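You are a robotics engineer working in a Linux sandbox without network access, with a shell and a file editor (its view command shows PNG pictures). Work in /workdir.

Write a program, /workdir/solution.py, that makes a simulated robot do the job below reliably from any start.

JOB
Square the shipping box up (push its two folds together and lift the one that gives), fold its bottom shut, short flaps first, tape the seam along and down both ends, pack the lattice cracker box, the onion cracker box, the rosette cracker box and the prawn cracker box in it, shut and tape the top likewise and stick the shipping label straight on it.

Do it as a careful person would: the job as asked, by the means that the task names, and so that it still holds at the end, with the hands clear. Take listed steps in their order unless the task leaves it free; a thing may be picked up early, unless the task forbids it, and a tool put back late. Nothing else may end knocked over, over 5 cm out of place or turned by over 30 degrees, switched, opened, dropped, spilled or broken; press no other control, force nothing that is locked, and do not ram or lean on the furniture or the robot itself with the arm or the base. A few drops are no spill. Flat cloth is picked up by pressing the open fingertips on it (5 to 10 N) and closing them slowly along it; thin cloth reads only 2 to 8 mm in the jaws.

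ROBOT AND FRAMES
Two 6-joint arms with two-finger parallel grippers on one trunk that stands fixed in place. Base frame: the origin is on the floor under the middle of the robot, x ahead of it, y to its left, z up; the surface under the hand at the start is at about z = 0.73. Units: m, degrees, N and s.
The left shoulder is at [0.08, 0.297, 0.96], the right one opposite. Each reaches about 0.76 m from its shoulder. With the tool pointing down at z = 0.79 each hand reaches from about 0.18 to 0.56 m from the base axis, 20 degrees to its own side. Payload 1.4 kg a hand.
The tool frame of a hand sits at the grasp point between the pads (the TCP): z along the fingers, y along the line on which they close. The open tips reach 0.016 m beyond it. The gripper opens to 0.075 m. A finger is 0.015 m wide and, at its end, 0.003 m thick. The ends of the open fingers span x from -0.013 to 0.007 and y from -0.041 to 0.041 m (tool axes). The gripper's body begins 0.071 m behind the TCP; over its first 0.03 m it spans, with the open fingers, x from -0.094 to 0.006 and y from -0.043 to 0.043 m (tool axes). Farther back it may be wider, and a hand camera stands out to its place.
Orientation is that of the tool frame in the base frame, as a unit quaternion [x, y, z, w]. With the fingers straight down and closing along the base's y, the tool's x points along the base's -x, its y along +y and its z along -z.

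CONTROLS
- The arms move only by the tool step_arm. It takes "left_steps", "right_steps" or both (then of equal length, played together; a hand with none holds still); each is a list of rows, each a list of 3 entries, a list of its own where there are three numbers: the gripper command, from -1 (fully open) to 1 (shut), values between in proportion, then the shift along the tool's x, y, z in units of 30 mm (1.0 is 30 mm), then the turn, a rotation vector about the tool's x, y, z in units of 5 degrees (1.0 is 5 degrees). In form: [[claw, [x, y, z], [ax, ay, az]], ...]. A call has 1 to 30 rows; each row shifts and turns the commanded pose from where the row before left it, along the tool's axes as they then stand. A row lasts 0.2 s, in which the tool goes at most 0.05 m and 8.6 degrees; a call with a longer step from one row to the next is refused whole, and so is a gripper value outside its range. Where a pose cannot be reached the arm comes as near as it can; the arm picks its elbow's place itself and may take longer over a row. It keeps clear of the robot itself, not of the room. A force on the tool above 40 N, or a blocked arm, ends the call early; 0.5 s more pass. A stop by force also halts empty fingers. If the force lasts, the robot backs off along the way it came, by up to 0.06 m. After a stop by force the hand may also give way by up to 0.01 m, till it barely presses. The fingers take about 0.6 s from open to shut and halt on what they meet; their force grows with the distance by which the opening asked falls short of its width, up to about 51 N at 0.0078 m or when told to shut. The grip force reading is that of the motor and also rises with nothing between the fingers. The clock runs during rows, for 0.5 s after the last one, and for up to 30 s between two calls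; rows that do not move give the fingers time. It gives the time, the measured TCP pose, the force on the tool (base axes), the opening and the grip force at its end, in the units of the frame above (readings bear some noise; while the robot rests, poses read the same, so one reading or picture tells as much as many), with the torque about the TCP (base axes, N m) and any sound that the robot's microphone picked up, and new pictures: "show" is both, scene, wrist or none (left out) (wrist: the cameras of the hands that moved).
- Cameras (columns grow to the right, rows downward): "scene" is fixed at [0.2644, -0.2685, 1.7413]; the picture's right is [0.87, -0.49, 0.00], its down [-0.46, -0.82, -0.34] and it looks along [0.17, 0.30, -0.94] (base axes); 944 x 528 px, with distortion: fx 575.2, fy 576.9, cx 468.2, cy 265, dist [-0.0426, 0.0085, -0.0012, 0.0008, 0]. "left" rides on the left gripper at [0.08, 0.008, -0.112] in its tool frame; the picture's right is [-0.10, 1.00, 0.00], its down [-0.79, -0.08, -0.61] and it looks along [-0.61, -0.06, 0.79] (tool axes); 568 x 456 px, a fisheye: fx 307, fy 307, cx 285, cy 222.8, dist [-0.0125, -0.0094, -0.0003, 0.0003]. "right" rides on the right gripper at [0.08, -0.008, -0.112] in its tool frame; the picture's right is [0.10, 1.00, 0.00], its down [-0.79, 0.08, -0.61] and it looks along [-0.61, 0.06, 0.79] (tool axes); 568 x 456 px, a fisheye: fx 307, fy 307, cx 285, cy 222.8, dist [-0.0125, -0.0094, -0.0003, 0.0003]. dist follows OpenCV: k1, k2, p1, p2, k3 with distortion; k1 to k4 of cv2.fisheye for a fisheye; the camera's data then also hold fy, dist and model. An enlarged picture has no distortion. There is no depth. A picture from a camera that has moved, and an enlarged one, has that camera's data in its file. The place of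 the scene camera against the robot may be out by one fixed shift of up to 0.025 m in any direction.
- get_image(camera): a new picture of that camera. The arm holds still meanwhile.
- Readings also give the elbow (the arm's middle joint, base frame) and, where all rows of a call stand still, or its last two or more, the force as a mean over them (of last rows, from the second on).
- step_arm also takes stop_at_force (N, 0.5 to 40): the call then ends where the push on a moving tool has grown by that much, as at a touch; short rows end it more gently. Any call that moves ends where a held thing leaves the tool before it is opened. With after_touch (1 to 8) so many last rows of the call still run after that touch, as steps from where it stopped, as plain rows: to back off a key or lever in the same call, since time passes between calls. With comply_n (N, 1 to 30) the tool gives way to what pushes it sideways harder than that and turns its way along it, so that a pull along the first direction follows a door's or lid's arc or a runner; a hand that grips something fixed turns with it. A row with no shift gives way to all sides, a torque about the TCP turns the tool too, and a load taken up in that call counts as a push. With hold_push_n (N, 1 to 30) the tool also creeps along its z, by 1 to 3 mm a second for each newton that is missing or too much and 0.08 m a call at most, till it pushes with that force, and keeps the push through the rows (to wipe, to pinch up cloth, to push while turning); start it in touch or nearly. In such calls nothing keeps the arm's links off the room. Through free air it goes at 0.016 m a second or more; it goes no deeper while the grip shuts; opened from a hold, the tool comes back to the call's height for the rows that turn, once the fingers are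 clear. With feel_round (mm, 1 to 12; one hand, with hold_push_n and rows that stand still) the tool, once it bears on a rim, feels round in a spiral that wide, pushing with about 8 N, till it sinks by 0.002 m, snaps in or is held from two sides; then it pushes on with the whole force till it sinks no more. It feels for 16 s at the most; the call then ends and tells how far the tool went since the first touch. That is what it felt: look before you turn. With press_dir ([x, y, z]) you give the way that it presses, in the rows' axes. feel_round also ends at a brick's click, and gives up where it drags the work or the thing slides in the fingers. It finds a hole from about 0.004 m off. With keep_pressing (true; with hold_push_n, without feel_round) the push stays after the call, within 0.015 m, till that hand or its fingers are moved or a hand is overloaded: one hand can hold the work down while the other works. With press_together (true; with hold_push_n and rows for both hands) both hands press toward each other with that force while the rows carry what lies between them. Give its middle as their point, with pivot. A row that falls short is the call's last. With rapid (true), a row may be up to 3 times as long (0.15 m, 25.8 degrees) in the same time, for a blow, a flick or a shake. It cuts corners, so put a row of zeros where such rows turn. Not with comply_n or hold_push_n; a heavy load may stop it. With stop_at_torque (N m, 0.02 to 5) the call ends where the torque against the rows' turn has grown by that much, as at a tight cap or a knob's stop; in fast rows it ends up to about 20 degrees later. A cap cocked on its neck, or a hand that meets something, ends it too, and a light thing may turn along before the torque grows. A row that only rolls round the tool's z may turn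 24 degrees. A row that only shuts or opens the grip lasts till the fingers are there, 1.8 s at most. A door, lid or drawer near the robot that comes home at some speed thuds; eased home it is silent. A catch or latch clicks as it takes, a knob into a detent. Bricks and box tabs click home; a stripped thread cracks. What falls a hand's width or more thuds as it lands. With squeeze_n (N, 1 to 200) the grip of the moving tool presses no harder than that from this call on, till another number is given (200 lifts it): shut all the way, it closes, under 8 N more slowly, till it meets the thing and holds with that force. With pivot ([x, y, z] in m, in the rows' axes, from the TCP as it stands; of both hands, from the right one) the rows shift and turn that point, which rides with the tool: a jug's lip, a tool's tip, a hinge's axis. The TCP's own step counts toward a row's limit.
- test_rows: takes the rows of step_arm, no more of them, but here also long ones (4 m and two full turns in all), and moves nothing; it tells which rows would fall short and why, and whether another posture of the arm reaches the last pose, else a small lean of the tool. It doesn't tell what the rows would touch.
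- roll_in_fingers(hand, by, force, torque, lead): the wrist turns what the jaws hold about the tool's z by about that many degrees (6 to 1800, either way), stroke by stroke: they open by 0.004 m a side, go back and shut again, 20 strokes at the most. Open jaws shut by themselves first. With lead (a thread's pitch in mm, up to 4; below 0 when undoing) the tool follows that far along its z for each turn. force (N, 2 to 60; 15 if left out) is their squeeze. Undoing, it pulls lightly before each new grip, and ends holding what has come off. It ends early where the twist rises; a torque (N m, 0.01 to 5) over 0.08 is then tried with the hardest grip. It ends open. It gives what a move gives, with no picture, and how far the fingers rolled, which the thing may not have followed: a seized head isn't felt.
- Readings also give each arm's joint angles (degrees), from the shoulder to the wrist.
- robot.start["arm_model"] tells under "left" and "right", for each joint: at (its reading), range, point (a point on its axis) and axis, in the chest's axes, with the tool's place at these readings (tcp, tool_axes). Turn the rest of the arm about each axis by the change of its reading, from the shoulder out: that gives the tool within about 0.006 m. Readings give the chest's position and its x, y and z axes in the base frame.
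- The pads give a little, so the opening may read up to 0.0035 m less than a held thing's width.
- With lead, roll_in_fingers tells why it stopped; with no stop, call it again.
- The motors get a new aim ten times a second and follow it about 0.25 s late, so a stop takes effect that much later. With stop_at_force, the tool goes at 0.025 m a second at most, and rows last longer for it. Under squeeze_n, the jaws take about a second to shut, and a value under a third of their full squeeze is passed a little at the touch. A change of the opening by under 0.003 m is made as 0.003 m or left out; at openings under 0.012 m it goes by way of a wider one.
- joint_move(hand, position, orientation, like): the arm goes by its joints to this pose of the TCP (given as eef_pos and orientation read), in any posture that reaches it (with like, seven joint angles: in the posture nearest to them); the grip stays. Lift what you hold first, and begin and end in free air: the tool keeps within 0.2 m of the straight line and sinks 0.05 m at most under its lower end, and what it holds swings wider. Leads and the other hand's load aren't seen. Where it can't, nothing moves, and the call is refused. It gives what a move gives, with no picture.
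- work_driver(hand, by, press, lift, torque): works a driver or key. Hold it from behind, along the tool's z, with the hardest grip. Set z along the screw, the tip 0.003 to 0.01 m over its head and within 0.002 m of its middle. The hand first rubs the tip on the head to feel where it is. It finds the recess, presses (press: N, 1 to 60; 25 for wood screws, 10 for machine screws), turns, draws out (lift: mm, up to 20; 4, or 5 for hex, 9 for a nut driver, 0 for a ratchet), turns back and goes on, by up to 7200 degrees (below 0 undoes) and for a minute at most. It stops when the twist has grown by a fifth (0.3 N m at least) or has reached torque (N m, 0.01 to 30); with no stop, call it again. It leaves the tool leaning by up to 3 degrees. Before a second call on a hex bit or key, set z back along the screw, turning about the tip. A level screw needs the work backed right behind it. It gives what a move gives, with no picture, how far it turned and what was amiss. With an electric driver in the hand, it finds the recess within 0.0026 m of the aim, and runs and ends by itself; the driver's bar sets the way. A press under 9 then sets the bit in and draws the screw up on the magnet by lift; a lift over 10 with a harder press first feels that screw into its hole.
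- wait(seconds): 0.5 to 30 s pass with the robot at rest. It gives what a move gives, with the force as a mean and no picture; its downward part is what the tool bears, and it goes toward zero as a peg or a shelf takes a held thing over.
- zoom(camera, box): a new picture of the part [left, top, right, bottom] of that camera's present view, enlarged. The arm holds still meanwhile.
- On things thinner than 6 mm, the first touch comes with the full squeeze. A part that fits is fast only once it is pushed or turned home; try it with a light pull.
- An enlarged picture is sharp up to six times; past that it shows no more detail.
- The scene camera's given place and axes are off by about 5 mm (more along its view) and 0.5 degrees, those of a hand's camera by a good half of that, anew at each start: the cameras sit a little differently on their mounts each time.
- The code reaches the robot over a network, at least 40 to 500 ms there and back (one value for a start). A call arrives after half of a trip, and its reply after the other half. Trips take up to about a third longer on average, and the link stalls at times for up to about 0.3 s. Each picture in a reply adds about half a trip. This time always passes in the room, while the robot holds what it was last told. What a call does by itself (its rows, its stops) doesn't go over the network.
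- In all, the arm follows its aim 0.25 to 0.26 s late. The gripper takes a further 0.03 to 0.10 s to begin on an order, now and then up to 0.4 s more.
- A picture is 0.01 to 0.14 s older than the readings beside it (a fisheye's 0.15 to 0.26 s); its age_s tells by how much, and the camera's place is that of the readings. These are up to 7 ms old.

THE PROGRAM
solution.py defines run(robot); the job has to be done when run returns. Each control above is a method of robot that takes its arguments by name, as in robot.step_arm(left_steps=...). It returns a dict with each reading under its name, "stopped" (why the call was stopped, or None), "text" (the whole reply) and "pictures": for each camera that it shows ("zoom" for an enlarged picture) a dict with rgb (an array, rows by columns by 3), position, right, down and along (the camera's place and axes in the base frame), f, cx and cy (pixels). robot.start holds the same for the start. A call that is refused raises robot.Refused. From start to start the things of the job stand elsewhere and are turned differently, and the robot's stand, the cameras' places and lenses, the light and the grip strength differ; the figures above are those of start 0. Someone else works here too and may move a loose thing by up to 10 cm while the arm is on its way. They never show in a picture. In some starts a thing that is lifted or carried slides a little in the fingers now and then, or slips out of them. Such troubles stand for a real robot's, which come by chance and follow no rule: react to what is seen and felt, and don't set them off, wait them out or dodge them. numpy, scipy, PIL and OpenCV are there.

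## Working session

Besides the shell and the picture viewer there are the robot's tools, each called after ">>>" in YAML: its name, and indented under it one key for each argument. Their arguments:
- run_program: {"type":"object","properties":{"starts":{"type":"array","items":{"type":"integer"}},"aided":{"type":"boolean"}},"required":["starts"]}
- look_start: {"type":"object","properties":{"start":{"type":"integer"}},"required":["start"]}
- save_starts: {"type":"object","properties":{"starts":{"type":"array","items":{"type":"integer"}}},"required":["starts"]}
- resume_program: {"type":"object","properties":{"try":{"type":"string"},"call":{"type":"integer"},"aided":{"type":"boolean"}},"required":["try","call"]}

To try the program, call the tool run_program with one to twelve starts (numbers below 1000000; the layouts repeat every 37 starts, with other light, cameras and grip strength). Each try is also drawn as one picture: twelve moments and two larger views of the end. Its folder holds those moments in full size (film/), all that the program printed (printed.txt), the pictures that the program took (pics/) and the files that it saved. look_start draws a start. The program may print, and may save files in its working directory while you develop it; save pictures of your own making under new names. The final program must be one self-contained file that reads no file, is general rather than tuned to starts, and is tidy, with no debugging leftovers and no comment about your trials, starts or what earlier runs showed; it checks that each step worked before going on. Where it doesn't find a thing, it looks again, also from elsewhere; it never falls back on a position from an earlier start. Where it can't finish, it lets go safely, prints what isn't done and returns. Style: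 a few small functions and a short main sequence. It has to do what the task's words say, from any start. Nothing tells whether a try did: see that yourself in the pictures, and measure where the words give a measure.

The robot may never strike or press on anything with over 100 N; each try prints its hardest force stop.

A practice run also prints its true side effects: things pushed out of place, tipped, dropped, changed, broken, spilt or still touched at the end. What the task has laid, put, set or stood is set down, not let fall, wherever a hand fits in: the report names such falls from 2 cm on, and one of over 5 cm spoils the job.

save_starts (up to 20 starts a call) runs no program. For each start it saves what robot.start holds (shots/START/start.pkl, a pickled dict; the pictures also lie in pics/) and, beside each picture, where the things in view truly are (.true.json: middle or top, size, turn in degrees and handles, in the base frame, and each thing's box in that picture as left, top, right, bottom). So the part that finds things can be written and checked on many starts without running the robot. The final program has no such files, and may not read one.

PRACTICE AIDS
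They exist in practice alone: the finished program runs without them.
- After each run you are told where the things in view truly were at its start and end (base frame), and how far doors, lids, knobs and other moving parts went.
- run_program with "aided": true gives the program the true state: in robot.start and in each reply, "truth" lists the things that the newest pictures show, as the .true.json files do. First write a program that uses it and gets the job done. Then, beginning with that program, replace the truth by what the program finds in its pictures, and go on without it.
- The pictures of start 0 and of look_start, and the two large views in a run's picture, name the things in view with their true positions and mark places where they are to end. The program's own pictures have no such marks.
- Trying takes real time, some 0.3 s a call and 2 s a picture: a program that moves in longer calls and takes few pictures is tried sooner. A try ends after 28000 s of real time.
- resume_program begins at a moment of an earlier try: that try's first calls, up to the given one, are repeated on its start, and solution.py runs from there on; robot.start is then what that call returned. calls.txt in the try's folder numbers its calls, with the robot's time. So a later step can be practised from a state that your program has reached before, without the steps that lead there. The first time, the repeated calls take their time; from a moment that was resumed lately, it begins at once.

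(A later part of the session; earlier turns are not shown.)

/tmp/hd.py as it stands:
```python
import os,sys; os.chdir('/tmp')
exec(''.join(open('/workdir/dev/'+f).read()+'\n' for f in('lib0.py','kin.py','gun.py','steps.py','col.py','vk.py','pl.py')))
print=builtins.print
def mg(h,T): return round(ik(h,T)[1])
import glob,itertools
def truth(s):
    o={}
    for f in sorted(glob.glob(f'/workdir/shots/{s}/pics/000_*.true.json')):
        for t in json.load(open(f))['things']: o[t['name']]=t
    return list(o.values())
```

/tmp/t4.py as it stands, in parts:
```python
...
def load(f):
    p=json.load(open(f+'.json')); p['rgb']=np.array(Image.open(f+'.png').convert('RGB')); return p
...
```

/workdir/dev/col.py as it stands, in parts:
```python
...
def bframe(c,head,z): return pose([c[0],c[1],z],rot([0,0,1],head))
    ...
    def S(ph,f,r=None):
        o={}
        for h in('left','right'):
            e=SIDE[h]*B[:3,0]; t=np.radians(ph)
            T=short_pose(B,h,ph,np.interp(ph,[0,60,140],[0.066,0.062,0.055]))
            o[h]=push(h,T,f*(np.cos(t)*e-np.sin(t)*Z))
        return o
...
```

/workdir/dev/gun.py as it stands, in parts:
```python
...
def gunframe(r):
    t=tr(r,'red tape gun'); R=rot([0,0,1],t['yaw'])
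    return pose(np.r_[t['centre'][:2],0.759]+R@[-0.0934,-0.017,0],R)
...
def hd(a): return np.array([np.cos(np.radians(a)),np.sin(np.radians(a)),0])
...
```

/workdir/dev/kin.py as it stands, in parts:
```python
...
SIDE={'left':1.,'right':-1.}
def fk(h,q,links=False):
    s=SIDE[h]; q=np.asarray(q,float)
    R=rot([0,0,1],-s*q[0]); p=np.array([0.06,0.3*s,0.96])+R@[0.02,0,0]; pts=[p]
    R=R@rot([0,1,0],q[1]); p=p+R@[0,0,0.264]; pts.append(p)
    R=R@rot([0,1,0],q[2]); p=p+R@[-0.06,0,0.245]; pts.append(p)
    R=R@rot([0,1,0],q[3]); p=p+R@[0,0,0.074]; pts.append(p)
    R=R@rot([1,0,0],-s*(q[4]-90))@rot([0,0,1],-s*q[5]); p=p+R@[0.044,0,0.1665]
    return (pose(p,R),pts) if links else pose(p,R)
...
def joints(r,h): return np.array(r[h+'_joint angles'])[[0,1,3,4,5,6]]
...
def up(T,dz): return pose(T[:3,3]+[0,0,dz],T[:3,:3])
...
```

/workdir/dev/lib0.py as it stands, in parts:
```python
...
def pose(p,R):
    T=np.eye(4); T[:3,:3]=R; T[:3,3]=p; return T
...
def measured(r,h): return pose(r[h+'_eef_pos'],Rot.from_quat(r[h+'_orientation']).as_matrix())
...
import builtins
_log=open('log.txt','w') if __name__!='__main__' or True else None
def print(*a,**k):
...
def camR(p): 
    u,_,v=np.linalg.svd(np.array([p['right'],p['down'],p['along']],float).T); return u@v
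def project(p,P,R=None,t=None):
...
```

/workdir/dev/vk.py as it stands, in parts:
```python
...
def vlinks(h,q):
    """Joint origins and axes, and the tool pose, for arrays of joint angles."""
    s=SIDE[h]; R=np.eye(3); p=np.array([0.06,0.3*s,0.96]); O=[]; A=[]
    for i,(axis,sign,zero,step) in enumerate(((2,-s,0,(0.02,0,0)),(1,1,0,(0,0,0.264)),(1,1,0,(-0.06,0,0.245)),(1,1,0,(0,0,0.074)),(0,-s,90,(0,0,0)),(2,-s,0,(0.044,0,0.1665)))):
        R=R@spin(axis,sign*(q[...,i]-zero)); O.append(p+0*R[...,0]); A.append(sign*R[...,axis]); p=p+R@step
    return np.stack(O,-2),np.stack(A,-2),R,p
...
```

View /workdir/pics/a.png

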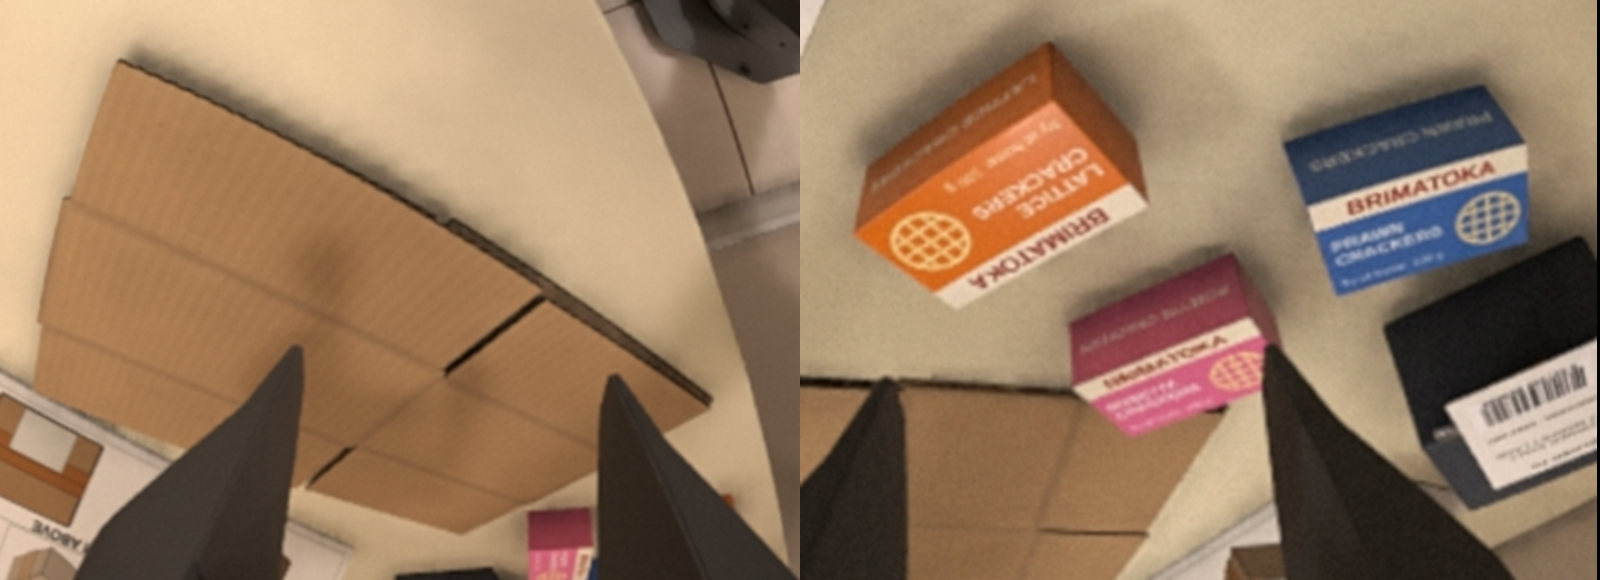

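```bash
cd /workdir; cat > dev/vis.py <<'EOF'
def turned(v): return Rot.from_rotvec(np.radians(v)).as_matrix()
def place(T,P): return P@T[:3,:3].T+T[:3,3]
def moved(T,quads):
    out=quads@T[:3,:3].T; out[:,0]+=T[:3,3]; return out
def brick(half):
    H=np.diag(half); return np.array([[s*H[i],H[i-1],H[i-2]] for i in range(3) for s in(1,-1)])
def carton(shear=90,upper=(0,0,0,0),lower=(0,0,0,0)):
    """Walls and flaps as rows of (middle, half side, half side); flaps in the order -x, +x, -y, +y."""
    a,c=np.array([1.,0,0]),hd(shear); quads=[]
    for i,(mid,run,half,hinge) in enumerate(((-0.111*a,c,0.081,0.047),(0.111*a,c,0.081,0.047),(-0.081*c,a,0.111,0.051),(0.081*c,a,0.111,0.051))):
        inward=np.cross(Z,run)*(1,-1,-1,1)[i]*-1; quads.append([mid,half*run,hinge*Z])
        for up_,angle in((Z,upper[i]),(-Z,lower[i])):
            out=0.04*(np.cos(np.radians(angle))*up_+np.sin(np.radians(angle))*inward); quads.append([mid+hinge*up_+out,(half-0.003)*run,out])
    return np.array(quads)
def ramp(v,lo,hi): return np.clip((v-lo)/(hi-lo),0,1)
def tones(rgb):
    L=np.log(cv2.GaussianBlur(rgb.astype(np.float32),(0,0),0.7)+4); return np.stack([L[...,0]-L[...,1],L[...,1]-L[...,2],L.mean(-1)],-1)
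COLOUR=dict(
    card=lambda a,b,l: ramp(a+0.5*b,0.1,0.2)*ramp(b,-0.02,0.06),
    table=lambda a,b,l: ramp(np.hypot(a+0.02,0.7*b),0.14,0.07)*ramp(l,-0.9,-0.5),
    lattice=lambda a,b,l: ramp(a+b,0.55,0.8)*ramp(b-0.5*a,0,0.1),
    onion=lambda a,b,l: ramp(b-a,0.2,0.45)*ramp(a,0,-0.1),
    rosette=lambda a,b,l: ramp(a-b,0.25,0.5)*ramp(b,0,-0.1),
    prawn=lambda a,b,l: ramp(-a-b,0.35,0.6)*ramp(b,-0.1,-0.25),
    dark=lambda a,b,l: ramp(l,-1.0,-1.4))
class View:
    def __init__(s,picture,T,table,hidden=None):
        s.p=picture; s.T=T; s.tones=tones(picture['rgb'])-table; s.shape=np.array(s.tones.shape[1::-1])
        s.free=np.ones(s.tones.shape[:2],np.float32) if hidden is None else 1-hidden.astype(np.float32); s.spread=np.r_[[1e-3]*3,[1e-5]*3]
    def image(s,P): return project(s.p,P,np.eye(3),np.zeros(3))
    def colour(s,kind): return COLOUR[kind](*np.moveaxis(s.tones,-1,0)).astype(np.float32)
    def layers(s,kinds,blur):
        return np.array([cv2.GaussianBlur(m,(0,0),blur) for m in [s.colour(k) for k in kinds]+[s.tones[...,2].astype(np.float32),s.free]])
def first_hit(quads,rays):
    k=np.linalg.inv(quads.transpose(0,2,1))@rays.T; inside=(np.abs(k[:,1:])<k[:,:1]).all(1)
    return np.where(inside.any(0),np.where(inside,k[:,0],0).argmax(0),-1)
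def border(quads,step):
    rows=[]
    for k,q in enumerate(quads):
        for i in(1,2):
            n=max(2,int(2*np.linalg.norm(q[i])/step)); t=(np.arange(n)+0.5)/n*2-1
            for side in(-1,1): rows.append(np.c_[np.full(n,k),np.ones(n),np.roll(np.c_[t,np.full(n,side)],i-1,1),np.full(n,i)])
    rows=np.vstack(rows); return rows[:,0].astype(int),rows[:,1:4],rows[:,4].astype(int)
class Edges:
    """The visible borders of a model in one view, and how their pixels move with the parameters."""
    def __init__(s,view,shapes,steps,kind,step):
        quads=shapes[0]; k,w,axis=border(quads,step); P=np.einsum('ni,nij->nj',w,quads[k]); along=quads[k,axis]
        side=np.cross(P,along); side*=(0.0015*np.sign(((quads[k,0]-P)*side).sum(1))/np.linalg.norm(side,axis=1))[:,None]
        uv=view.image(P); seen=(first_hit(quads,P+side)==k)&(P[:,2]>0.02)&(kind[k]>=0)&(uv>2).all(1)&(uv<view.shape-3).all(1)
        k,w,P,along,side,uv=(v[seen] for v in(k,w,P,along,side,uv)); beyond=first_hit(quads,P-side)
        s.kind=kind[k]; s.outline=np.where(beyond<0,-9,kind[beyond])!=s.kind; s.uv=uv; s.view=view; s.quad=k
        t=view.image(P+1e-3*along)-uv; n=t[:,::-1]*[1,-1]/np.linalg.norm(t,axis=1)[:,None]; across=((view.image(P+side)-uv)*n).sum(1)
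        s.normal=n*np.sign(across)[:,None]; s.scale=np.abs(across)/0.0015
        s.J=np.stack([(view.image(np.einsum('ni,nij->nj',w,q[k]))-uv)/d for q,d in zip(shapes[1:],steps)],-1)
        s.Jn=np.einsum('ni,nip->np',s.normal,s.J)
    def score(s,uv,layers,gap):
        def get(p):
            p=np.clip(p,0,s.view.shape-1).astype(np.float32); v=np.array([cv2.remap(m,p[...,0],p[...,1],cv2.INTER_LINEAR) for m in layers])
            return np.take_along_axis(v,s.kind[None,None],0)[0],v[-2],v[-1]
        (mi,li,fi),(mo,lo,fo)=get(uv+gap*s.normal),get(uv-gap*s.normal)
        return np.minimum(fi,fo)*np.where(s.outline,mi-mo,0.4*mi*np.minimum(np.abs(li-lo)/0.15,1))
def fit(model,x0,spread,views,kinds,reach=0.03,step=0.012):
    """Fits model(x), a list of faces, to the views. Returns x, the cameras' corrections, the information and the share of edges found."""
    n=len(x0); names=sorted(set(kinds)-{None}); kind=np.array([names.index(k) if k else -1 for k in kinds])
    prior=np.r_[x0,np.zeros(6*len(views))]; sd=np.concatenate([spread]+[v.spread for v in views]); x=prior.copy(); rng=np.random.default_rng(0)
    def edges():
        X=[x]+list(x+np.diag(sd*1e-3)); Q=[model(y[:n]) for y in X]; out=[]
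        for i,v in enumerate(views):
            out.append(Edges(v,[moved(np.linalg.inv(nudged(v.T,y[n+6*i:][:6])),q) for y,q in zip(X,Q)],np.full(len(x),1e-3),kind,step))
        return [e for e in out if len(e.uv)>3]
    while reach>0.002:
        E=edges()
        if not E: return x[:n],x[n:],np.diag(sd**-2.),0.
        Jm=np.vstack([e.Jn/e.scale[:,None] for e in E]); L=np.linalg.cholesky(np.linalg.inv(np.eye(len(x))+Jm.T@Jm/len(Jm)*4/reach**2))
        gaps=[max(1.2,0.3*reach*np.median(e.scale)) for e in E]; layers=[e.view.layers(names,g*0.7) for e,g in zip(E,gaps)]; d=np.zeros(len(x))
        for shrink in(1,0.6,0.35):
            D=d+shrink*rng.normal(size=(300,len(x)))@L.T*(np.arange(300)>0)[:,None]
            total=sum(e.score(e.uv+np.einsum('nip,cp->cni',e.J,D),m,g).sum(1) for e,m,g in zip(E,layers,gaps))-0.004*len(Jm)*(((x-prior)/sd+D)**2).sum(1)
            d=D[np.argsort(-total)[:8]].mean(0)
        x=x+d*sd; reach*=0.55
    sharp={id(v):v.layers(names,0.7) for v in views}
    for window in(0.005,0.004,0.003,0.002):
        H=np.eye(len(x)); g=-(x-prior)/sd; found=[]
        for e in edges():
            t=np.linspace(-1,1,25)[:,None]*np.maximum(window*e.scale,2); S=e.score(e.uv+t[...,None]*e.normal,sharp[id(e.view)],1.3)
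            top=np.maximum(S-0.7*S.max(0),0)+1e-9; off=(top*t).sum(0)/top.sum(0); noise=0.7+0.001*e.scale
            w=np.maximum(S.max(0),0)/(1+(off/noise/1.5)**2)/noise**2/3; H+=e.Jn.T@(w[:,None]*e.Jn); g+=e.Jn.T@(w*off)
            free=e.view.free[tuple(e.uv.astype(int).T[::-1])]>0.5; found+=list((S.max(0)>0.3)[e.outline&free])
        x=x+np.linalg.solve(H,g)*sd
    fit.edges=edges()
    return x[:n],x[n:],H/np.outer(sd,sd),np.sum(found)/(len(found)+5)
def nudged(T,x): return pose(T[:3,3]+x[3:],turned(x[:3])@T[:3,:3])
def own_fingers(picture,h,width):
    """The part of a hand's picture that its gripper and the lens's rim cover."""
    H,W=picture['rgb'].shape[:2]; v,u=np.mgrid[:H,:W]; mask=(np.hypot(u-picture['cx'],v-picture['cy'])>295).astype(np.uint8); s=SIDE[h]
    R=np.array([[-0.1*s,1,0],[-0.79,-0.08*s,-0.61],[-0.61,-0.06*s,0.79]]).T; t=np.array([0.08,0.008*s,-0.112]); g=width/2
    parts=[[(x,y*k,z) for x in(0.009,x0) for y in(g-0.003,g+d)] for k in(1,-1) for x0,z,d in((-0.015,0.018,0.006),(-0.055,-0.025,0.014),(-0.094,-0.07,0.03))]
    body=[(x,y,z) for x in(0.008,-0.094) for y in(-0.05,0.05) for z in(-0.069,-0.11)]
    for hull in(sum(parts[:3],[]),sum(parts[3:],[]),body):
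        P=np.array(hull); P=((P[:,None]*np.linspace(0,1,4)[:,None,None,None]+P[None]*np.linspace(1,0,4)[:,None,None,None])).reshape(-1,3)
        cv2.fillConvexPoly(mask,cv2.convexHull(project(picture,P,R,t).astype(np.int32)),1)
    return mask
def draw(view,E=None,scale=1):
    im=np.ascontiguousarray(view.p['rgb']).copy(); im[view.free<0.5]=im[view.free<0.5]//2+np.array([0,0,60],np.uint8)
    for e in (fit.edges if E is None else E):
        if e.view is view:
            for (u,v),o in zip(e.uv,e.outline): cv2.circle(im,(int(round(u)),int(round(v))),1*scale,(255,0,0) if o else (0,255,255),-1)
    return im
EOF
cat >> /tmp/hd.py <<'EOF'
exec(open('/workdir/dev/vis.py').read())
def loadpic(f):
    p=json.load(open(f[:-4]+'.json')); p['rgb']=np.array(Image.open(f).convert('RGB')); return p
def camT(p): return pose(p['position'],camR(p))
def tile(ims,cols,w,out='/workdir/pics/a.png'):
    ims=[cv2.resize(i,(w,int(i.shape[0]*w/i.shape[1])),interpolation=cv2.INTER_AREA) for i in ims]; h=max(i.shape[0] for i in ims); o=np.zeros((h*-(-len(ims)//cols),w*cols,3),np.uint8)
    for k,i in enumerate(ims): o[k//cols*h:k//cols*h+len(i),k%cols*w:k%cols*w+w]=i
    Image.fromarray(o).save(out)
EOF
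cat > /tmp/c5.py <<'EOF'
exec(open('/tmp/hd.py').read()); import time
def cracker():
    q=brick([0.0425,0.027,0.019]); q[4]=[[0,-0.0065,0.019],[0.0425,0,0],[0,0.0205,0]]
    return np.vstack([q,[[[0,0.0205,0.019],[0.0425,0,0],[0,0.0065,0]]]])
def scene_model(s):
    T={t['name']:t for t in truth(s)}; Q=[];K=[]
    t=T['shipping box inside']; F=bframe(t['top'],t['yaw'],0.7365)@pose([0.08,0.045,0],np.eye(3))
    Q.append(moved(F@pose([0,0,0],np.array([[1,0,0],[0,0,1],[0,1,0]]).T),carton(2.0)[:]*1)); K+=['card']*12
    for n,t in T.items():
        if 'cracker' in n: Q.append(moved(bframe(t['centre'],t['yaw'],0.749),cracker())); K+=[n.split()[0]]*6+[None]
    return np.vstack(Q),K
def table_tone(ps):
    F=np.concatenate([tones(p['rgb'])[:200:4,100:-100:4].reshape(-1,3) for p in ps]); F=F[(F[:,2]>4.6)&(F[:,1]-F[:,0]>0.07)&(F[:,0]>-0.05)&(F[:,0]<0.2)&(F[:,1]<0.33)]; return np.median(F,0)
OUT=[]; ims=[]
for s in map(int,sys.argv[1:]):
  d=f'/workdir/runs/084_start{s}'; D=pickle.load(open(d+'/cal.pkl','rb'))[1:]; Q,K=scene_model(s)
  for h in SIDE:
    ps=[loadpic(f) for f in sorted(glob.glob(f'{d}/pics/*_{h}.png'))[1:]]; rs=[x for c,x,r in D if c==h]; assert len(ps)==len(rs); t0=table_tone(ps); last=np.zeros(6)
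    for k,(p,x) in enumerate(zip(ps,rs)):
        v=View(p,camT(p),t0,own_fingers(p,h,0.075)); v.spread=np.r_[[3.]*3,[0.012]*3]; t=time.time()
        _,c,H,q=fit(lambda x:Q,[],[],[v],K,reach=0.04); sd=np.sqrt(np.diag(np.linalg.inv(H))); T=measured(x,h)
        e=(nudged(v.T,c)@np.linalg.inv(v.T)@T)[:3,3]-T[:3,3]; OUT.append((s,h,joints(x,h),v.T,c,H,q,x['cmd']))
        if s==3: print(h[0],k,'q%.2f'%q,(c[:3]@T[:3,:3]).round(1),(e*1000).round().astype(int),'sd %.1f %.0f'%(sd[:3].max(),sd[3:].max()*1000),'%.1fs'%(time.time()-t),end=' | ' if k%2==0 else '\n')
        if s==3 and k in(0,2,5,8,11,14): ims.append(draw(v))
pickle.dump(OUT,open('/tmp/cal_out.pkl','wb')); tile(ims,4,480)
EOF
python3 /tmp/c5.py 3
```

```text
l 0 q0.93 [ 0.1 -0.5 -1.1] [-2 -1  2] sd 0.4 3 0.5s | l 1 q0.95 [ 0.2 -0.5 -1.3] [-1  0  5] sd 0.3 2 0.4s
l 2 q0.97 [ 0.5 -0.4 -1.1] [1 1 4] sd 0.3 2 0.4s | l 3 q0.93 [ 0.3 -0.9 -1.2] [3 3 5] sd 0.3 2 0.5s
l 4 q0.91 [-0.  -0.3 -1.7] [0 1 6] sd 0.5 2 0.5s | l 5 q0.95 [ 0.  -0.4 -1.3] [0 2 2] sd 0.4 3 0.4s
l 6 q0.94 [-0.  -0.6 -0.8] [0 0 2] sd 0.5 3 0.4s | l 7 q0.96 [ 0.6 -0.4 -1.4] [-1 -1  5] sd 0.3 1 0.4s
l 8 q0.96 [-0.  -0.4 -1.5] [-2  2  4] sd 0.4 2 0.4s | l 9 q0.87 [ 0.1 -1.  -1.5] [-1  0  3] sd 0.7 4 0.4s
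l 10 q0.95 [-0.6 -0.2 -1.2] [-5  2  4] sd 0.4 3 0.3s | l 11 q0.96 [ 0.2 -0.3 -1.2] [-2 -1  4] sd 0.3 2 0.3s
l 12 q0.97 [ 0.1 -0.6 -1.3] [-2  0  5] sd 0.3 1 0.3s | l 13 q0.88 [-0.2 -0.2 -1.3] [1 1 4] sd 0.4 2 0.4s
l 14 q0.90 [ 0.3 -0.6 -1.5] [ 1 -4  4] sd 0.6 3 0.4s | l 15 q0.96 [ 0.1 -1.  -1.2] [-2  1  6] sd 0.3 2 0.4s
l 16 q0.92 [ 0.1  0.1 -1.2] [2 2 3] sd 0.4 2 0.4s | l 17 q0.93 [-0.2 -0.3 -1.5] [-1 -3  7] sd 0.7 3 0.4s
l 18 q0.97 [-0.3 -0.5 -1.4] [-1  1  3] sd 0.5 3 0.4s | l 19 q0.95 [-0.1 -0.4 -1.2] [0 1 3] sd 0.3 2 0.5s
l 20 q0.96 [ 0.6 -0.4 -1.2] [-2 -2  4] sd 0.3 2 0.5s | l 21 q0.83 [ 0.1 -0.2 -1.6] [-1  0  5] sd 0.4 2 0.5s
r 0 q0.93 [-1.2  3.   1.5] [ 3 -6  1] sd 0.3 2 0.5s | r 1 q0.91 [-0.1  3.4  1.6] [ 3 -7 -1] sd 0.3 2 0.6s
r 2 q0.95 [ 0.5  3.2 -0.3] [ 5 -6  3] sd 0.3 2 0.5s | r 3 q0.93 [-1.1  2.9  1.8] [ 2 -3  1] sd 0.3 2 0.5s
r 4 q0.91 [-2.2  1.5  0.9] [ 4 -4  3] sd 0.6 4 0.5s | r 5 q0.89 [-1.4  2.4  2.5] [ 4 -7 -3] sd 0.4 3 0.4s
r 6 q0.86 [-0.8  3.   1.7] [ 2 -4 -3] sd 0.3 2 0.5s | r 7 q0.90 [-0.8  3.   0.8] [ 5 -9 -5] sd 0.4 4 0.4s
r 8 q0.77 [-1.4  1.2  2.5] [ 2 -3 -5] sd 0.3 3 0.4s | r 9 q0.91 [-1.8  2.6  0.4] [ 4 -5  1] sd 0.4 3 0.4s
r 10 q0.97 [2.3 2.4 1. ] [ 7 -6  3] sd 0.4 2 0.5s | r 11 q0.86 [-2.6  0.5  1.2] [ 2 -8 -3] sd 0.6 4 0.4s
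r 12 q0.94 [2.4 2.1 1. ] [ 3 -4  3] sd 0.4 4 0.4s | r 13 q0.91 [3.  2.  1.4] [ 6 -8 -2] sd 0.4 2 0.5s
r 14 q0.85 [0.8 3.3 1. ] [ 4 -7 -5] sd 0.5 3 0.4s | r 15 q0.85 [-2.4  1.2  2.5] [ 7 -2  0] sd 0.2 3 0.5s
r 16 q0.92 [0.6 2.8 2.5] [ 7 -1  0] sd 0.2 3 0.6s | r 17 q0.88 [-0.6  3.3  1.5] [ 3 -6  1] sd 0.5 3 0.6s
r 18 q0.92 [2.2 2.6 0.4] [ 5 -7  1] sd 0.3 2 0.7s | r 19 q0.92 [-1.4  2.4  0.4] [ 5 -1  0] sd 0.6 7 0.6s
r 20 q0.87 [-1.   3.3  1.3] [ 4 -8  3] sd 0.4 3 0.6s | r 21 q0.92 [0.8 3.2 0.4] [ 3 -4  0] sd 0.3 2 0.6s
```

View /workdir/pics/a.png

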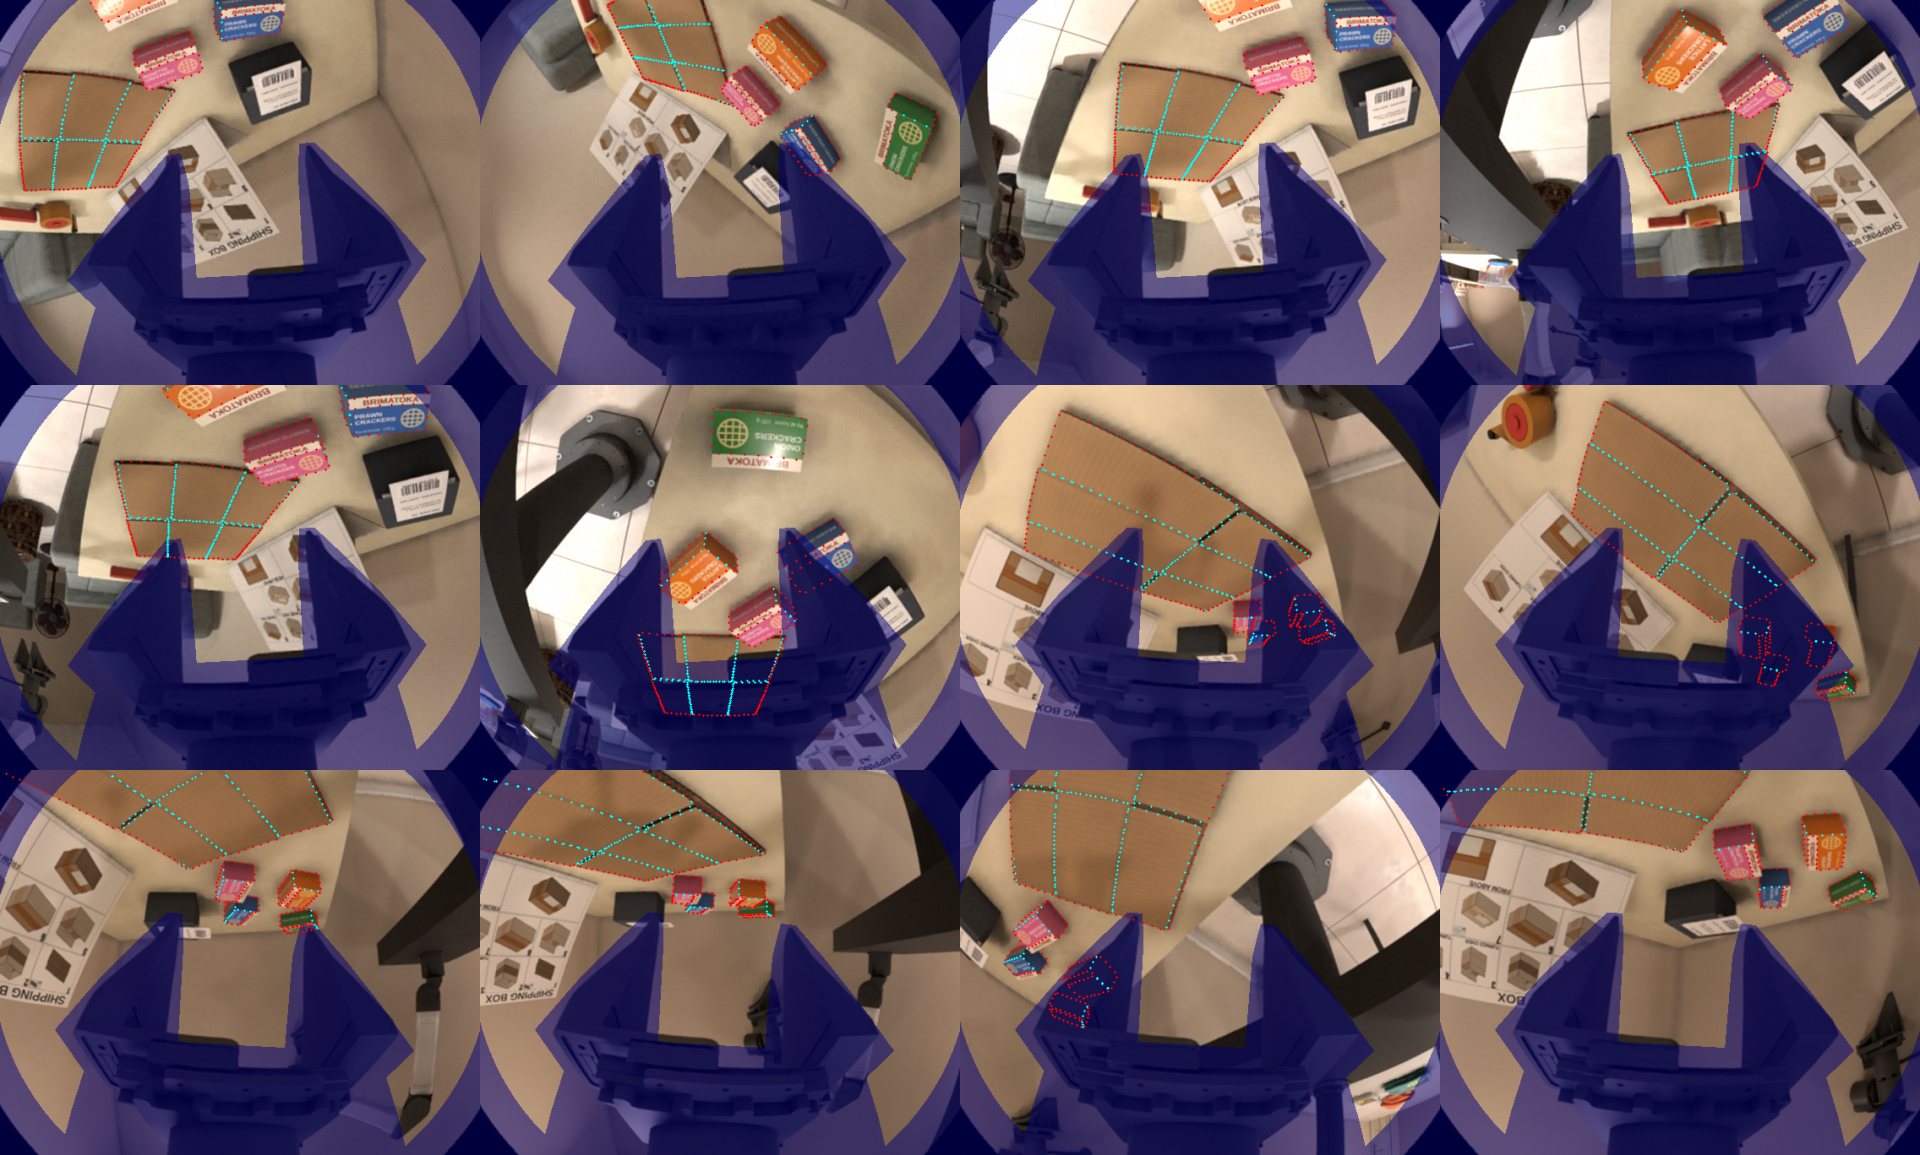

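```bash
cd /workdir
sed -i 's/if s==3: print/if 0: print/' /tmp/c5.py; python3 /tmp/c5.py 3 13 25 29; cat > /tmp/c6.py <<'EOF'
exec(open('/tmp/hd.py').read())
from scipy.optimize import least_squares
OUT=pickle.load(open('/tmp/cal_out.pkl','rb'))
def diff(A,B): return np.r_[np.degrees(Rot.from_matrix(A[:3,:3]@B[:3,:3].T).as_rotvec()),A[:3,3]-B[:3,3]]
def grav(h,q):
    O,A,R,p=vlinks(h,q); M=[((O[1]+O[2])/2,1.0,2),((O[2]+O[3])/2,1.0,3),(O[4],0.5,4),(p+R@[-0.04,0,-0.11],0.7,6)]
    return np.array([sum(A[i]@np.cross(c-O[i],[0,0,-9.81*m]) for c,m,n in M if i<n) for i in range(6)])
for s in(3,13,25,29):
  for h in SIDE:
    D=[o for o in OUT if o[:2]==(s,h) and o[6]>0.75]; G=[grav(h,o[2]) for o in D]
    for name,sd in(('none',[1e-6]*24),('off',[2]*6+[1e-6]*18),('off+mount',[2]*6+[.3]*3+[.003]*3+[1e-6]*12),('+grav',[2]*6+[.3]*3+[.003]*3+[.2]*3+[1]*3+[1e-6]*6),('+play',[2]*6+[.3]*3+[.003]*3+[.2]*3+[1]*3+[1.]*6)):
        sd=np.array(sd)
        def pred(z,o,g):
            T=fk(h,o[2]); U=fk(h,o[2]+z[:6]+z[12:18]*g+z[18:]*np.tanh(g/0.03)); C=np.linalg.inv(T)@o[3]; return U@C@pose(z[9:12],turned(z[6:9])),U,np.linalg.inv(C)
        def res(z): return np.concatenate([np.linalg.cholesky(o[5]).T@diff(pred(z*sd,o,g)[0],nudged(o[3],o[4])) for o,g in zip(D,G)]+[z])
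        f=least_squares(res,np.zeros(24),loss='soft_l1',f_scale=2,max_nfev=8); z=f.x*sd
        E=np.array([diff(pred(z,o,g)[0]@pred(z,o,g)[2],nudged(o[3],o[4])@pred(z,o,g)[2]) for o,g in zip(D,G)])
        print(s,h[0],len(D),'%-9s'%name,'chi %.1f'%np.sqrt(np.mean(f.fun**2)),'rot',np.sqrt((E[:,:3]**2).sum(1).mean()).round(1),'tcp',(np.sqrt((E[:,3:]**2).mean(0))*1000).round(1),*([z[:6].round(1)] if name in('off','+play') else []),*([z[12:18].round(2),z[18:].round(1)] if name=='+play' else []))
EOF
python3 /tmp/c6.py
```

```text
3 l 22 none      chi 7.5 rot 1.4 tcp [1.8 1.6 4.2]
3 l 22 off       chi 2.9 rot 0.5 tcp [1.6 1.5 1.6] [-0.4 -0.3 -0.6  0.8 -0.5  1.1]
3 l 22 off+mount chi 2.1 rot 0.5 tcp [1.4 1.5 1.4]
3 l 22 +grav     chi 2.1 rot 0.5 tcp [1.2 1.3 1.4]
3 l 22 +play     chi 1.8 rot 0.5 tcp [1.2 1.4 1.3] [-0.2  0.   0.  -0.1 -0.1  1.2] [-0.    0.02 -0.01  0.18 -2.5   0.02] [0.  0.  0.  0.2 0.3 0.4]
3 r 22 none      chi 18.8 rot 3.4 tcp [4.4 5.8 2.7]
3 r 22 off       chi 3.5 rot 0.6 tcp [4.2 2.1 2.4] [-0.4  2.3 -3.   3.7  1.   0.6]
3 r 22 off+mount chi 3.1 rot 0.5 tcp [3.1 2.6 2.6]
3 r 22 +grav     chi 3.6 rot 1.2 tcp [6.5 1.5 3.8]
3 r 22 +play     chi 3.2 rot 1.1 tcp [5.9 1.5 3. ] [-0.4  0.9 -0.5  1.1  1.   0.5] [ 0.   -0.02  0.    0.51 -0.16  0.  ] [ 0.   0.2 -0.1  0.5 -0.1  0.1]
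13 l 21 none      chi 14.5 rot 3.9 tcp [3.5 4.2 4.6]
13 l 21 off       chi 3.1 rot 0.4 tcp [2.2 1.8 2.2] [-1.3  0.9 -1.9  3.5 -1.9  1.1]
13 l 21 off+mount chi 2.9 rot 0.5 tcp [1.7 1.8 2.6]
13 l 21 +grav     chi 2.3 rot 0.5 tcp [1.3 2.  2.2]
13 l 21 +play     chi 2.2 rot 0.5 tcp [1.3 1.7 2.1] [-1.   1.3 -1.9  2.4 -1.4  1.4] [-0.   -0.03  0.17  0.51 -2.78  0.03] [-0.   0.3 -0.5  0.3  0.3  0.7]
13 r 22 none      chi 30.4 rot 6.6 tcp [ 4.7 10.1  4.5]
13 r 22 off       chi 5.5 rot 0.8 tcp [3.4 4.2 2.9] [-1.   1.3 -1.7  3.7 -0.8 -7.2]
13 r 22 off+mount chi 4.6 rot 0.7 tcp [2.  3.  2.3]
13 r 22 +grav     chi 3.3 rot 0.7 tcp [1.4 2.8 2.1]
13 r 22 +play     chi 3.8 rot 0.8 tcp [2.2 3.2 2.4] [-0.7  0.8 -1.   2.1 -0.7 -6.9] [-0.    0.01  0.04  1.22 -0.36  0.01] [ 0.   0.2 -0.3  0.4  0.1  0.2]
25 l 22 none      chi 19.0 rot 3.2 tcp [2.8 3.7 5.6]
25 l 22 off       chi 4.1 rot 0.5 tcp [2.8 3.6 2.5] [ 0.7  1.6 -1.3  2.1  1.9  1.2]
25 l 22 off+mount chi 3.7 rot 0.4 tcp [2.6 2.6 2. ]
25 l 22 +grav     chi 3.6 rot 0.6 tcp [3.9 2.5 1.6]
25 l 22 +play     chi 2.5 rot 0.5 tcp [1.1 2.3 1.9] [ 0.6  1.2 -1.2  2.2  2.3  1.3] [ 0.   -0.07  0.04  0.74 -1.91  0.03] [ 0.   0.3 -0.3  0.2  0.2  1. ]
25 r 22 none      chi 11.4 rot 1.5 tcp [2.9 2.8 3.9]
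25 r 22 off       chi 2.6 rot 0.7 tcp [2.8 2.5 1.7] [-0.3 -0.5 -0.1  0.  -1.2 -0.6]
25 r 22 off+mount chi 1.7 rot 0.7 tcp [2.7 1.7 1.6]
25 r 22 +grav     chi 1.5 rot 0.6 tcp [2.4 2.  1.3]
25 r 22 +play     chi 1.7 rot 0.7 tcp [2.5 2.1 1.8] [-0.4 -0.6 -0.2 -0.  -0.9 -0.8] [-0.    0.07 -0.01  0.22 -0.28 -0.  ] [ 0.  -0.1 -0.   0.1  0.  -0.1]
29 l 20 none      chi 9.9 rot 2.3 tcp [6.7 5.1 7.2]
29 l 20 off       chi 4.5 rot 0.7 tcp [5.7 4.5 4.2] [ 0.2 -1.7  1.3 -1.1  1.1  0.6]
29 l 20 off+mount chi 2.4 rot 0.6 tcp [2.4 1.2 1.8]
29 l 20 +grav     chi 1.9 rot 0.6 tcp [1.7 1.3 1.6]
29 l 20 +play     chi 1.8 rot 0.5 tcp [1.7 1.4 1.6] [ 0.5 -1.5  0.9 -2.6  0.9  0.9] [ 0.    0.12  0.17 -0.41 -1.25  0.01] [ 0.  -0.3  0.2  0.2  0.1  0.1]
29 r 22 none      chi 8.8 rot 1.7 tcp [4.7 6.8 2.7]
29 r 22 off       chi 3.7 rot 0.5 tcp [3.4 4.8 3.7] [-1.  -0.3  0.7  0.3 -1.4 -0. ]
29 r 22 off+mount chi 2.6 rot 0.5 tcp [2.4 3.3 2.5]
29 r 22 +grav     chi 2.2 rot 0.6 tcp [2.2 3.5 2.3]
29 r 22 +play     chi 2.1 rot 0.6 tcp [2.2 3.4 2.2] [-0.9 -0.4  0.   0.4 -1.4  0.1] [-0.    0.06  0.02  0.42 -0.03  0.  ] [-0.  -0.1  0.   0.2  0.1  0.1]
```

```bash
cd /workdir
cat > /tmp/top2.py <<'EOF'
exec(open('/tmp/hd.py').read())
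CAM=pickle.load(open('/tmp/cams.pkl','rb'))
def topview(s,k=400,z=0.73):
    p=pickle.load(open(f'/workdir/shots/{s}/start.pkl','rb'))['pictures']['scene']; x,y=np.meshgrid(np.arange(1.0,-0.1,-1/k),np.arange(0.7,-0.95,-1/k),indexing='ij')
    uv=project(p,np.c_[x.ravel(),y.ravel(),np.full(x.size,z)],*CAM.get((s,'scene'),(None,None))).reshape(*x.shape,2).astype(np.float32)
    im=cv2.remap(p['rgb'],uv[...,0],uv[...,1],cv2.INTER_LINEAR); f=lambda x,y:(int((0.7-y)*k),int((1-x)*k))
    for a in np.arange(0,1,0.2):
        for b in np.arange(-0.8,0.7,0.2): cv2.circle(im,f(a,b),1,(0,0,255),-1)
    for sy in(0.3,-0.3): cv2.circle(im,f(0.06,sy),4,(255,0,0),-1)
    cv2.circle(im,f(0.45,-0.08),4,(0,255,0),-1); cv2.putText(im,str(s),(4,22),0,0.8,(255,255,0),2); return im,f
if __name__=='__main__': tile([topview(int(s))[0] for s in sys.argv[1:]],4,495)
EOF
python3 /tmp/top2.py 6 9 18 21 22 23 28 31 34 36 12 1 10 19 24 29
```

```text
(no output)
```

View /workdir/pics/a.png

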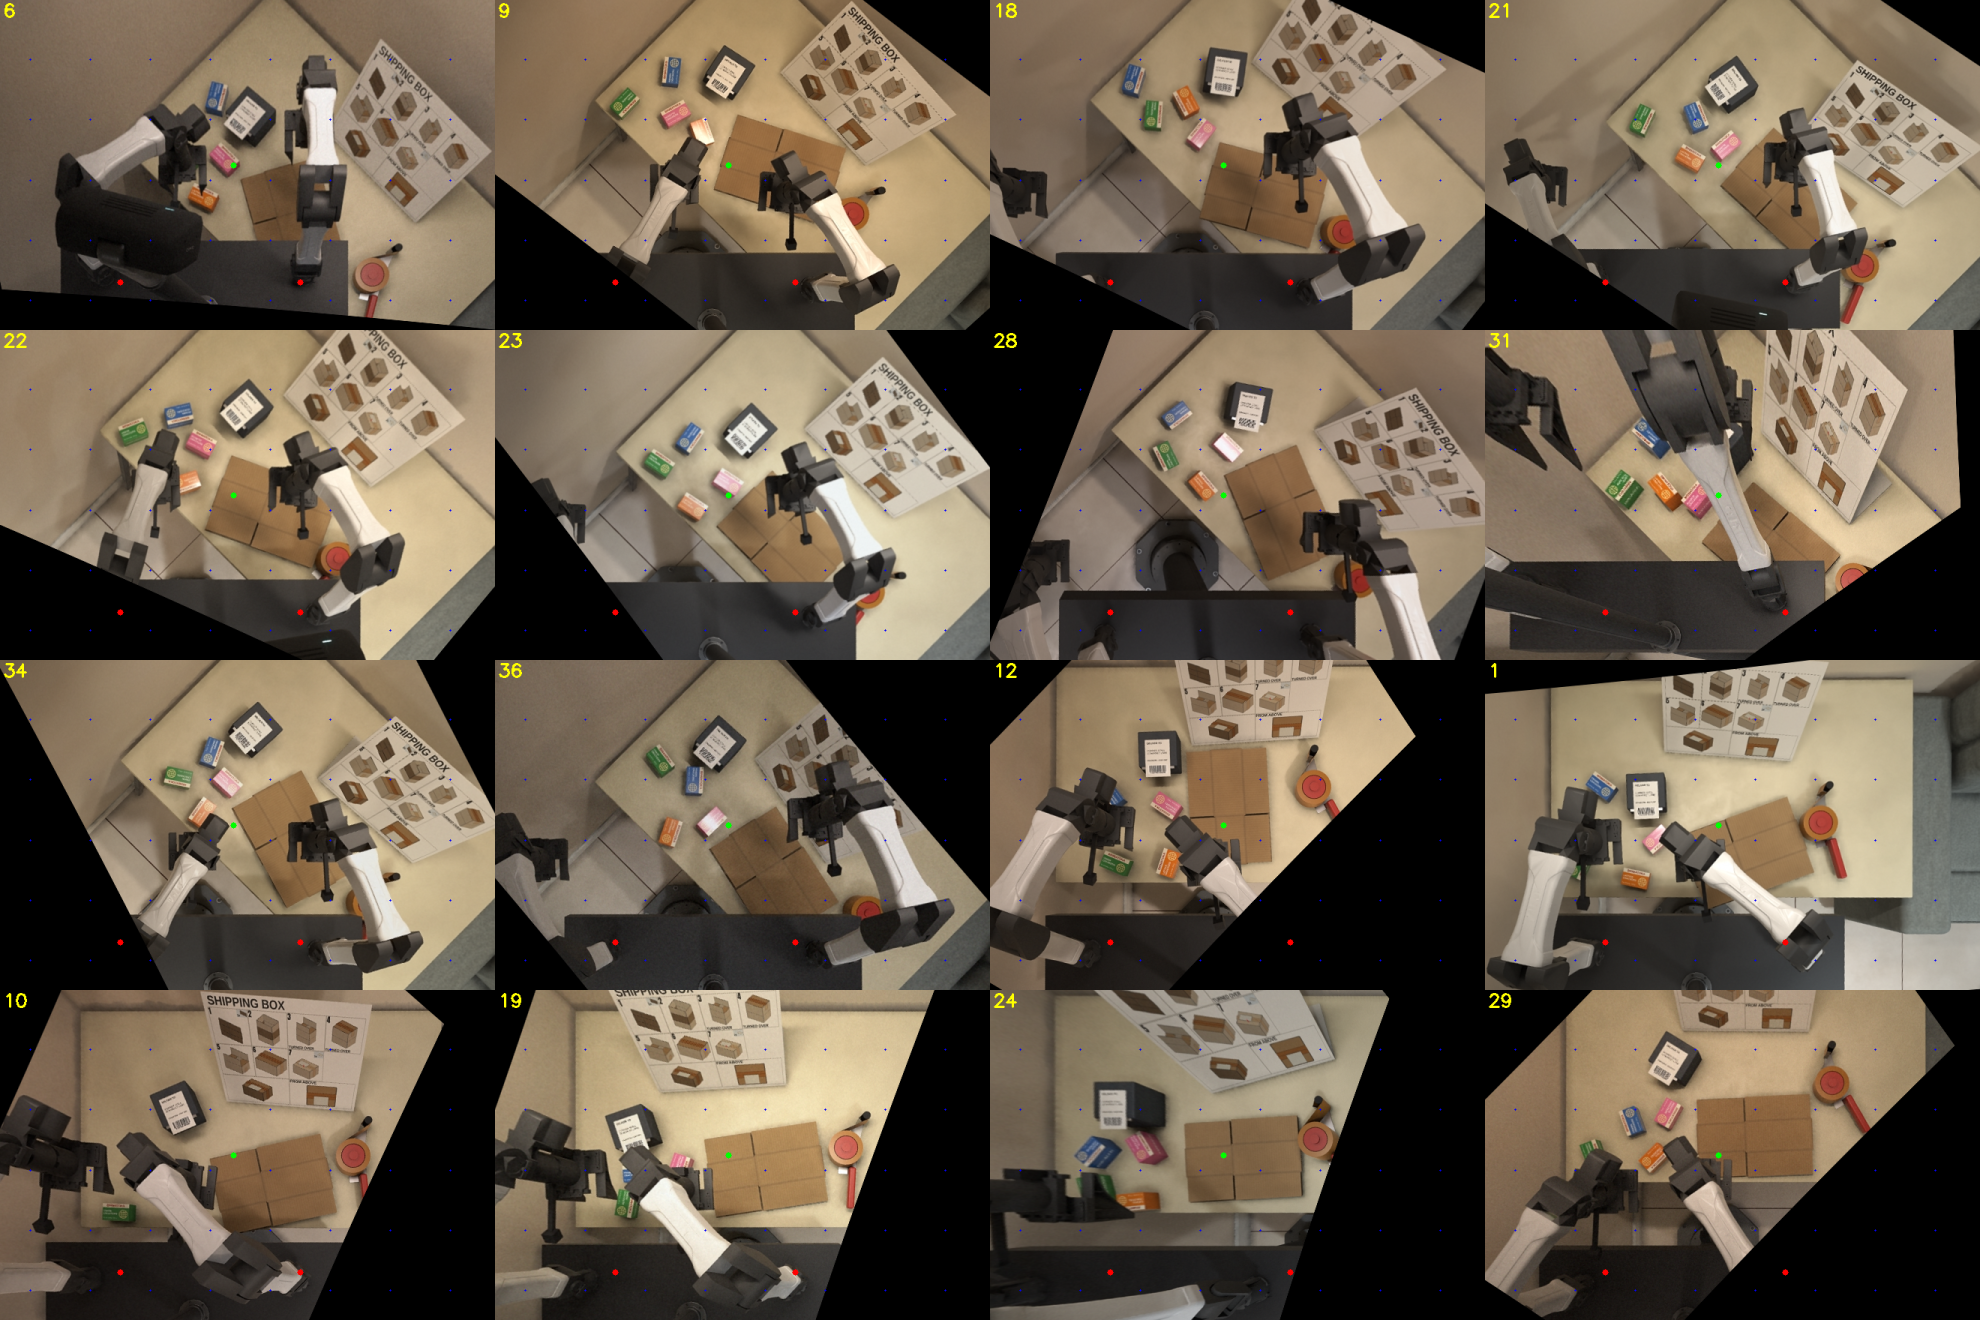

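```bash
cd /workdir; cat > /tmp/c7.py <<'EOF'
exec(open('/tmp/hd.py').read())
CAM=pickle.load(open('/tmp/cams.pkl','rb'))
def rect(s,F,xr,yr,k,cam='scene'):
    p=pickle.load(open(f'/workdir/shots/{s}/start.pkl','rb'))['pictures'][cam]; y,x=np.meshgrid(np.arange(yr[1],yr[0],-1/k),np.arange(xr[0],xr[1],1/k),indexing='ij')
    uv=project(p,place(F,np.c_[x.ravel(),y.ravel(),0*x.ravel()]),*CAM[s,cam]).reshape(*x.shape,2).astype(np.float32); im=cv2.remap(p['rgb'],uv[...,0],uv[...,1],cv2.INTER_CUBIC)
    for a in np.arange(-0.1,0.3,0.02):
        for b in np.arange(-0.1,0.1,0.02): cv2.circle(im,(int((a-xr[0])*k),int((yr[1]-b)*k)),2 if abs(a)<1e-6 or abs(b)<1e-6 else 1,(0,0,255),-1)
    return im
ims=[]
for s in(14,29,27):
    T={t['name']:t for t in truth(s)}; t=T.get('red tape gun')
    if t: print(s,t); G=gunframe(dict(truth=[t])); ims.append(rect(s,up(G,0.02),(-0.09,0.27),(-0.1,0.1),1700))
for s in(14,30,27):
    T={t['name']:t for t in truth(s)}; t=T['shipping label']; ims.append(rect(s,bframe(t['centre'],t['yaw']+90,0.805),(-0.12,0.24),(-0.1,0.1),1700))
tile(ims,3,612)
print([s for s in range(37) if any(t['name']=='red tape gun' for t in truth(s))])
EOF
python3 /tmp/c7.py; cat dev/gunshape.py | head -14
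```

```text
[9, 18, 22, 28, 34]
import sys; sys.path.insert(0,'dev')
from cam import *
import json
from PIL import Image
p=json.load(open('runs/003_start1/pics/006_zoom.json'))
R=camR(p); t=np.array(p['position'])
def bp(u,v,z):
    d=R@[(u-p['cx'])/p['f'],(v-p['cy'])/p['f'],1]; return t+d*(z-t[2])/d[2]
pts={'roller':(502,69,0.786),'roller_r':(519,69,0.786),'blade_tip':(470,93,0.784),'blade_in':(485,101,0.784),'roll':(451,231,0.784),'roll_r':(528,231,0.784),'hub_r':(504,231,0.785),'h0a':(474,311,0.775),'h0b':(514,306,0.775),'h1a':(513,493,0.775),'h1b':(553,488,0.775),'plate':(425,343,0.733),'plate2':(468,335,0.733),'plate3':(478,112,0.733),'plate4':(445,110,0.733)}
P={k:bp(*v) for k,v in pts.items()}
h0=(P['h0a']+P['h0b'])/2; h1=(P['h1a']+P['h1b'])/2; g=(h0-h1)/np.linalg.norm(h0-h1); n=np.array([-g[1],g[0],0]); o=(h0+h1)/2
print('yaw',np.degrees(np.arctan2(g[1],g[0])),o)
for k,v in P.items(): print(k,np.round([(v-o)@g,(v-o)@n],4))
```

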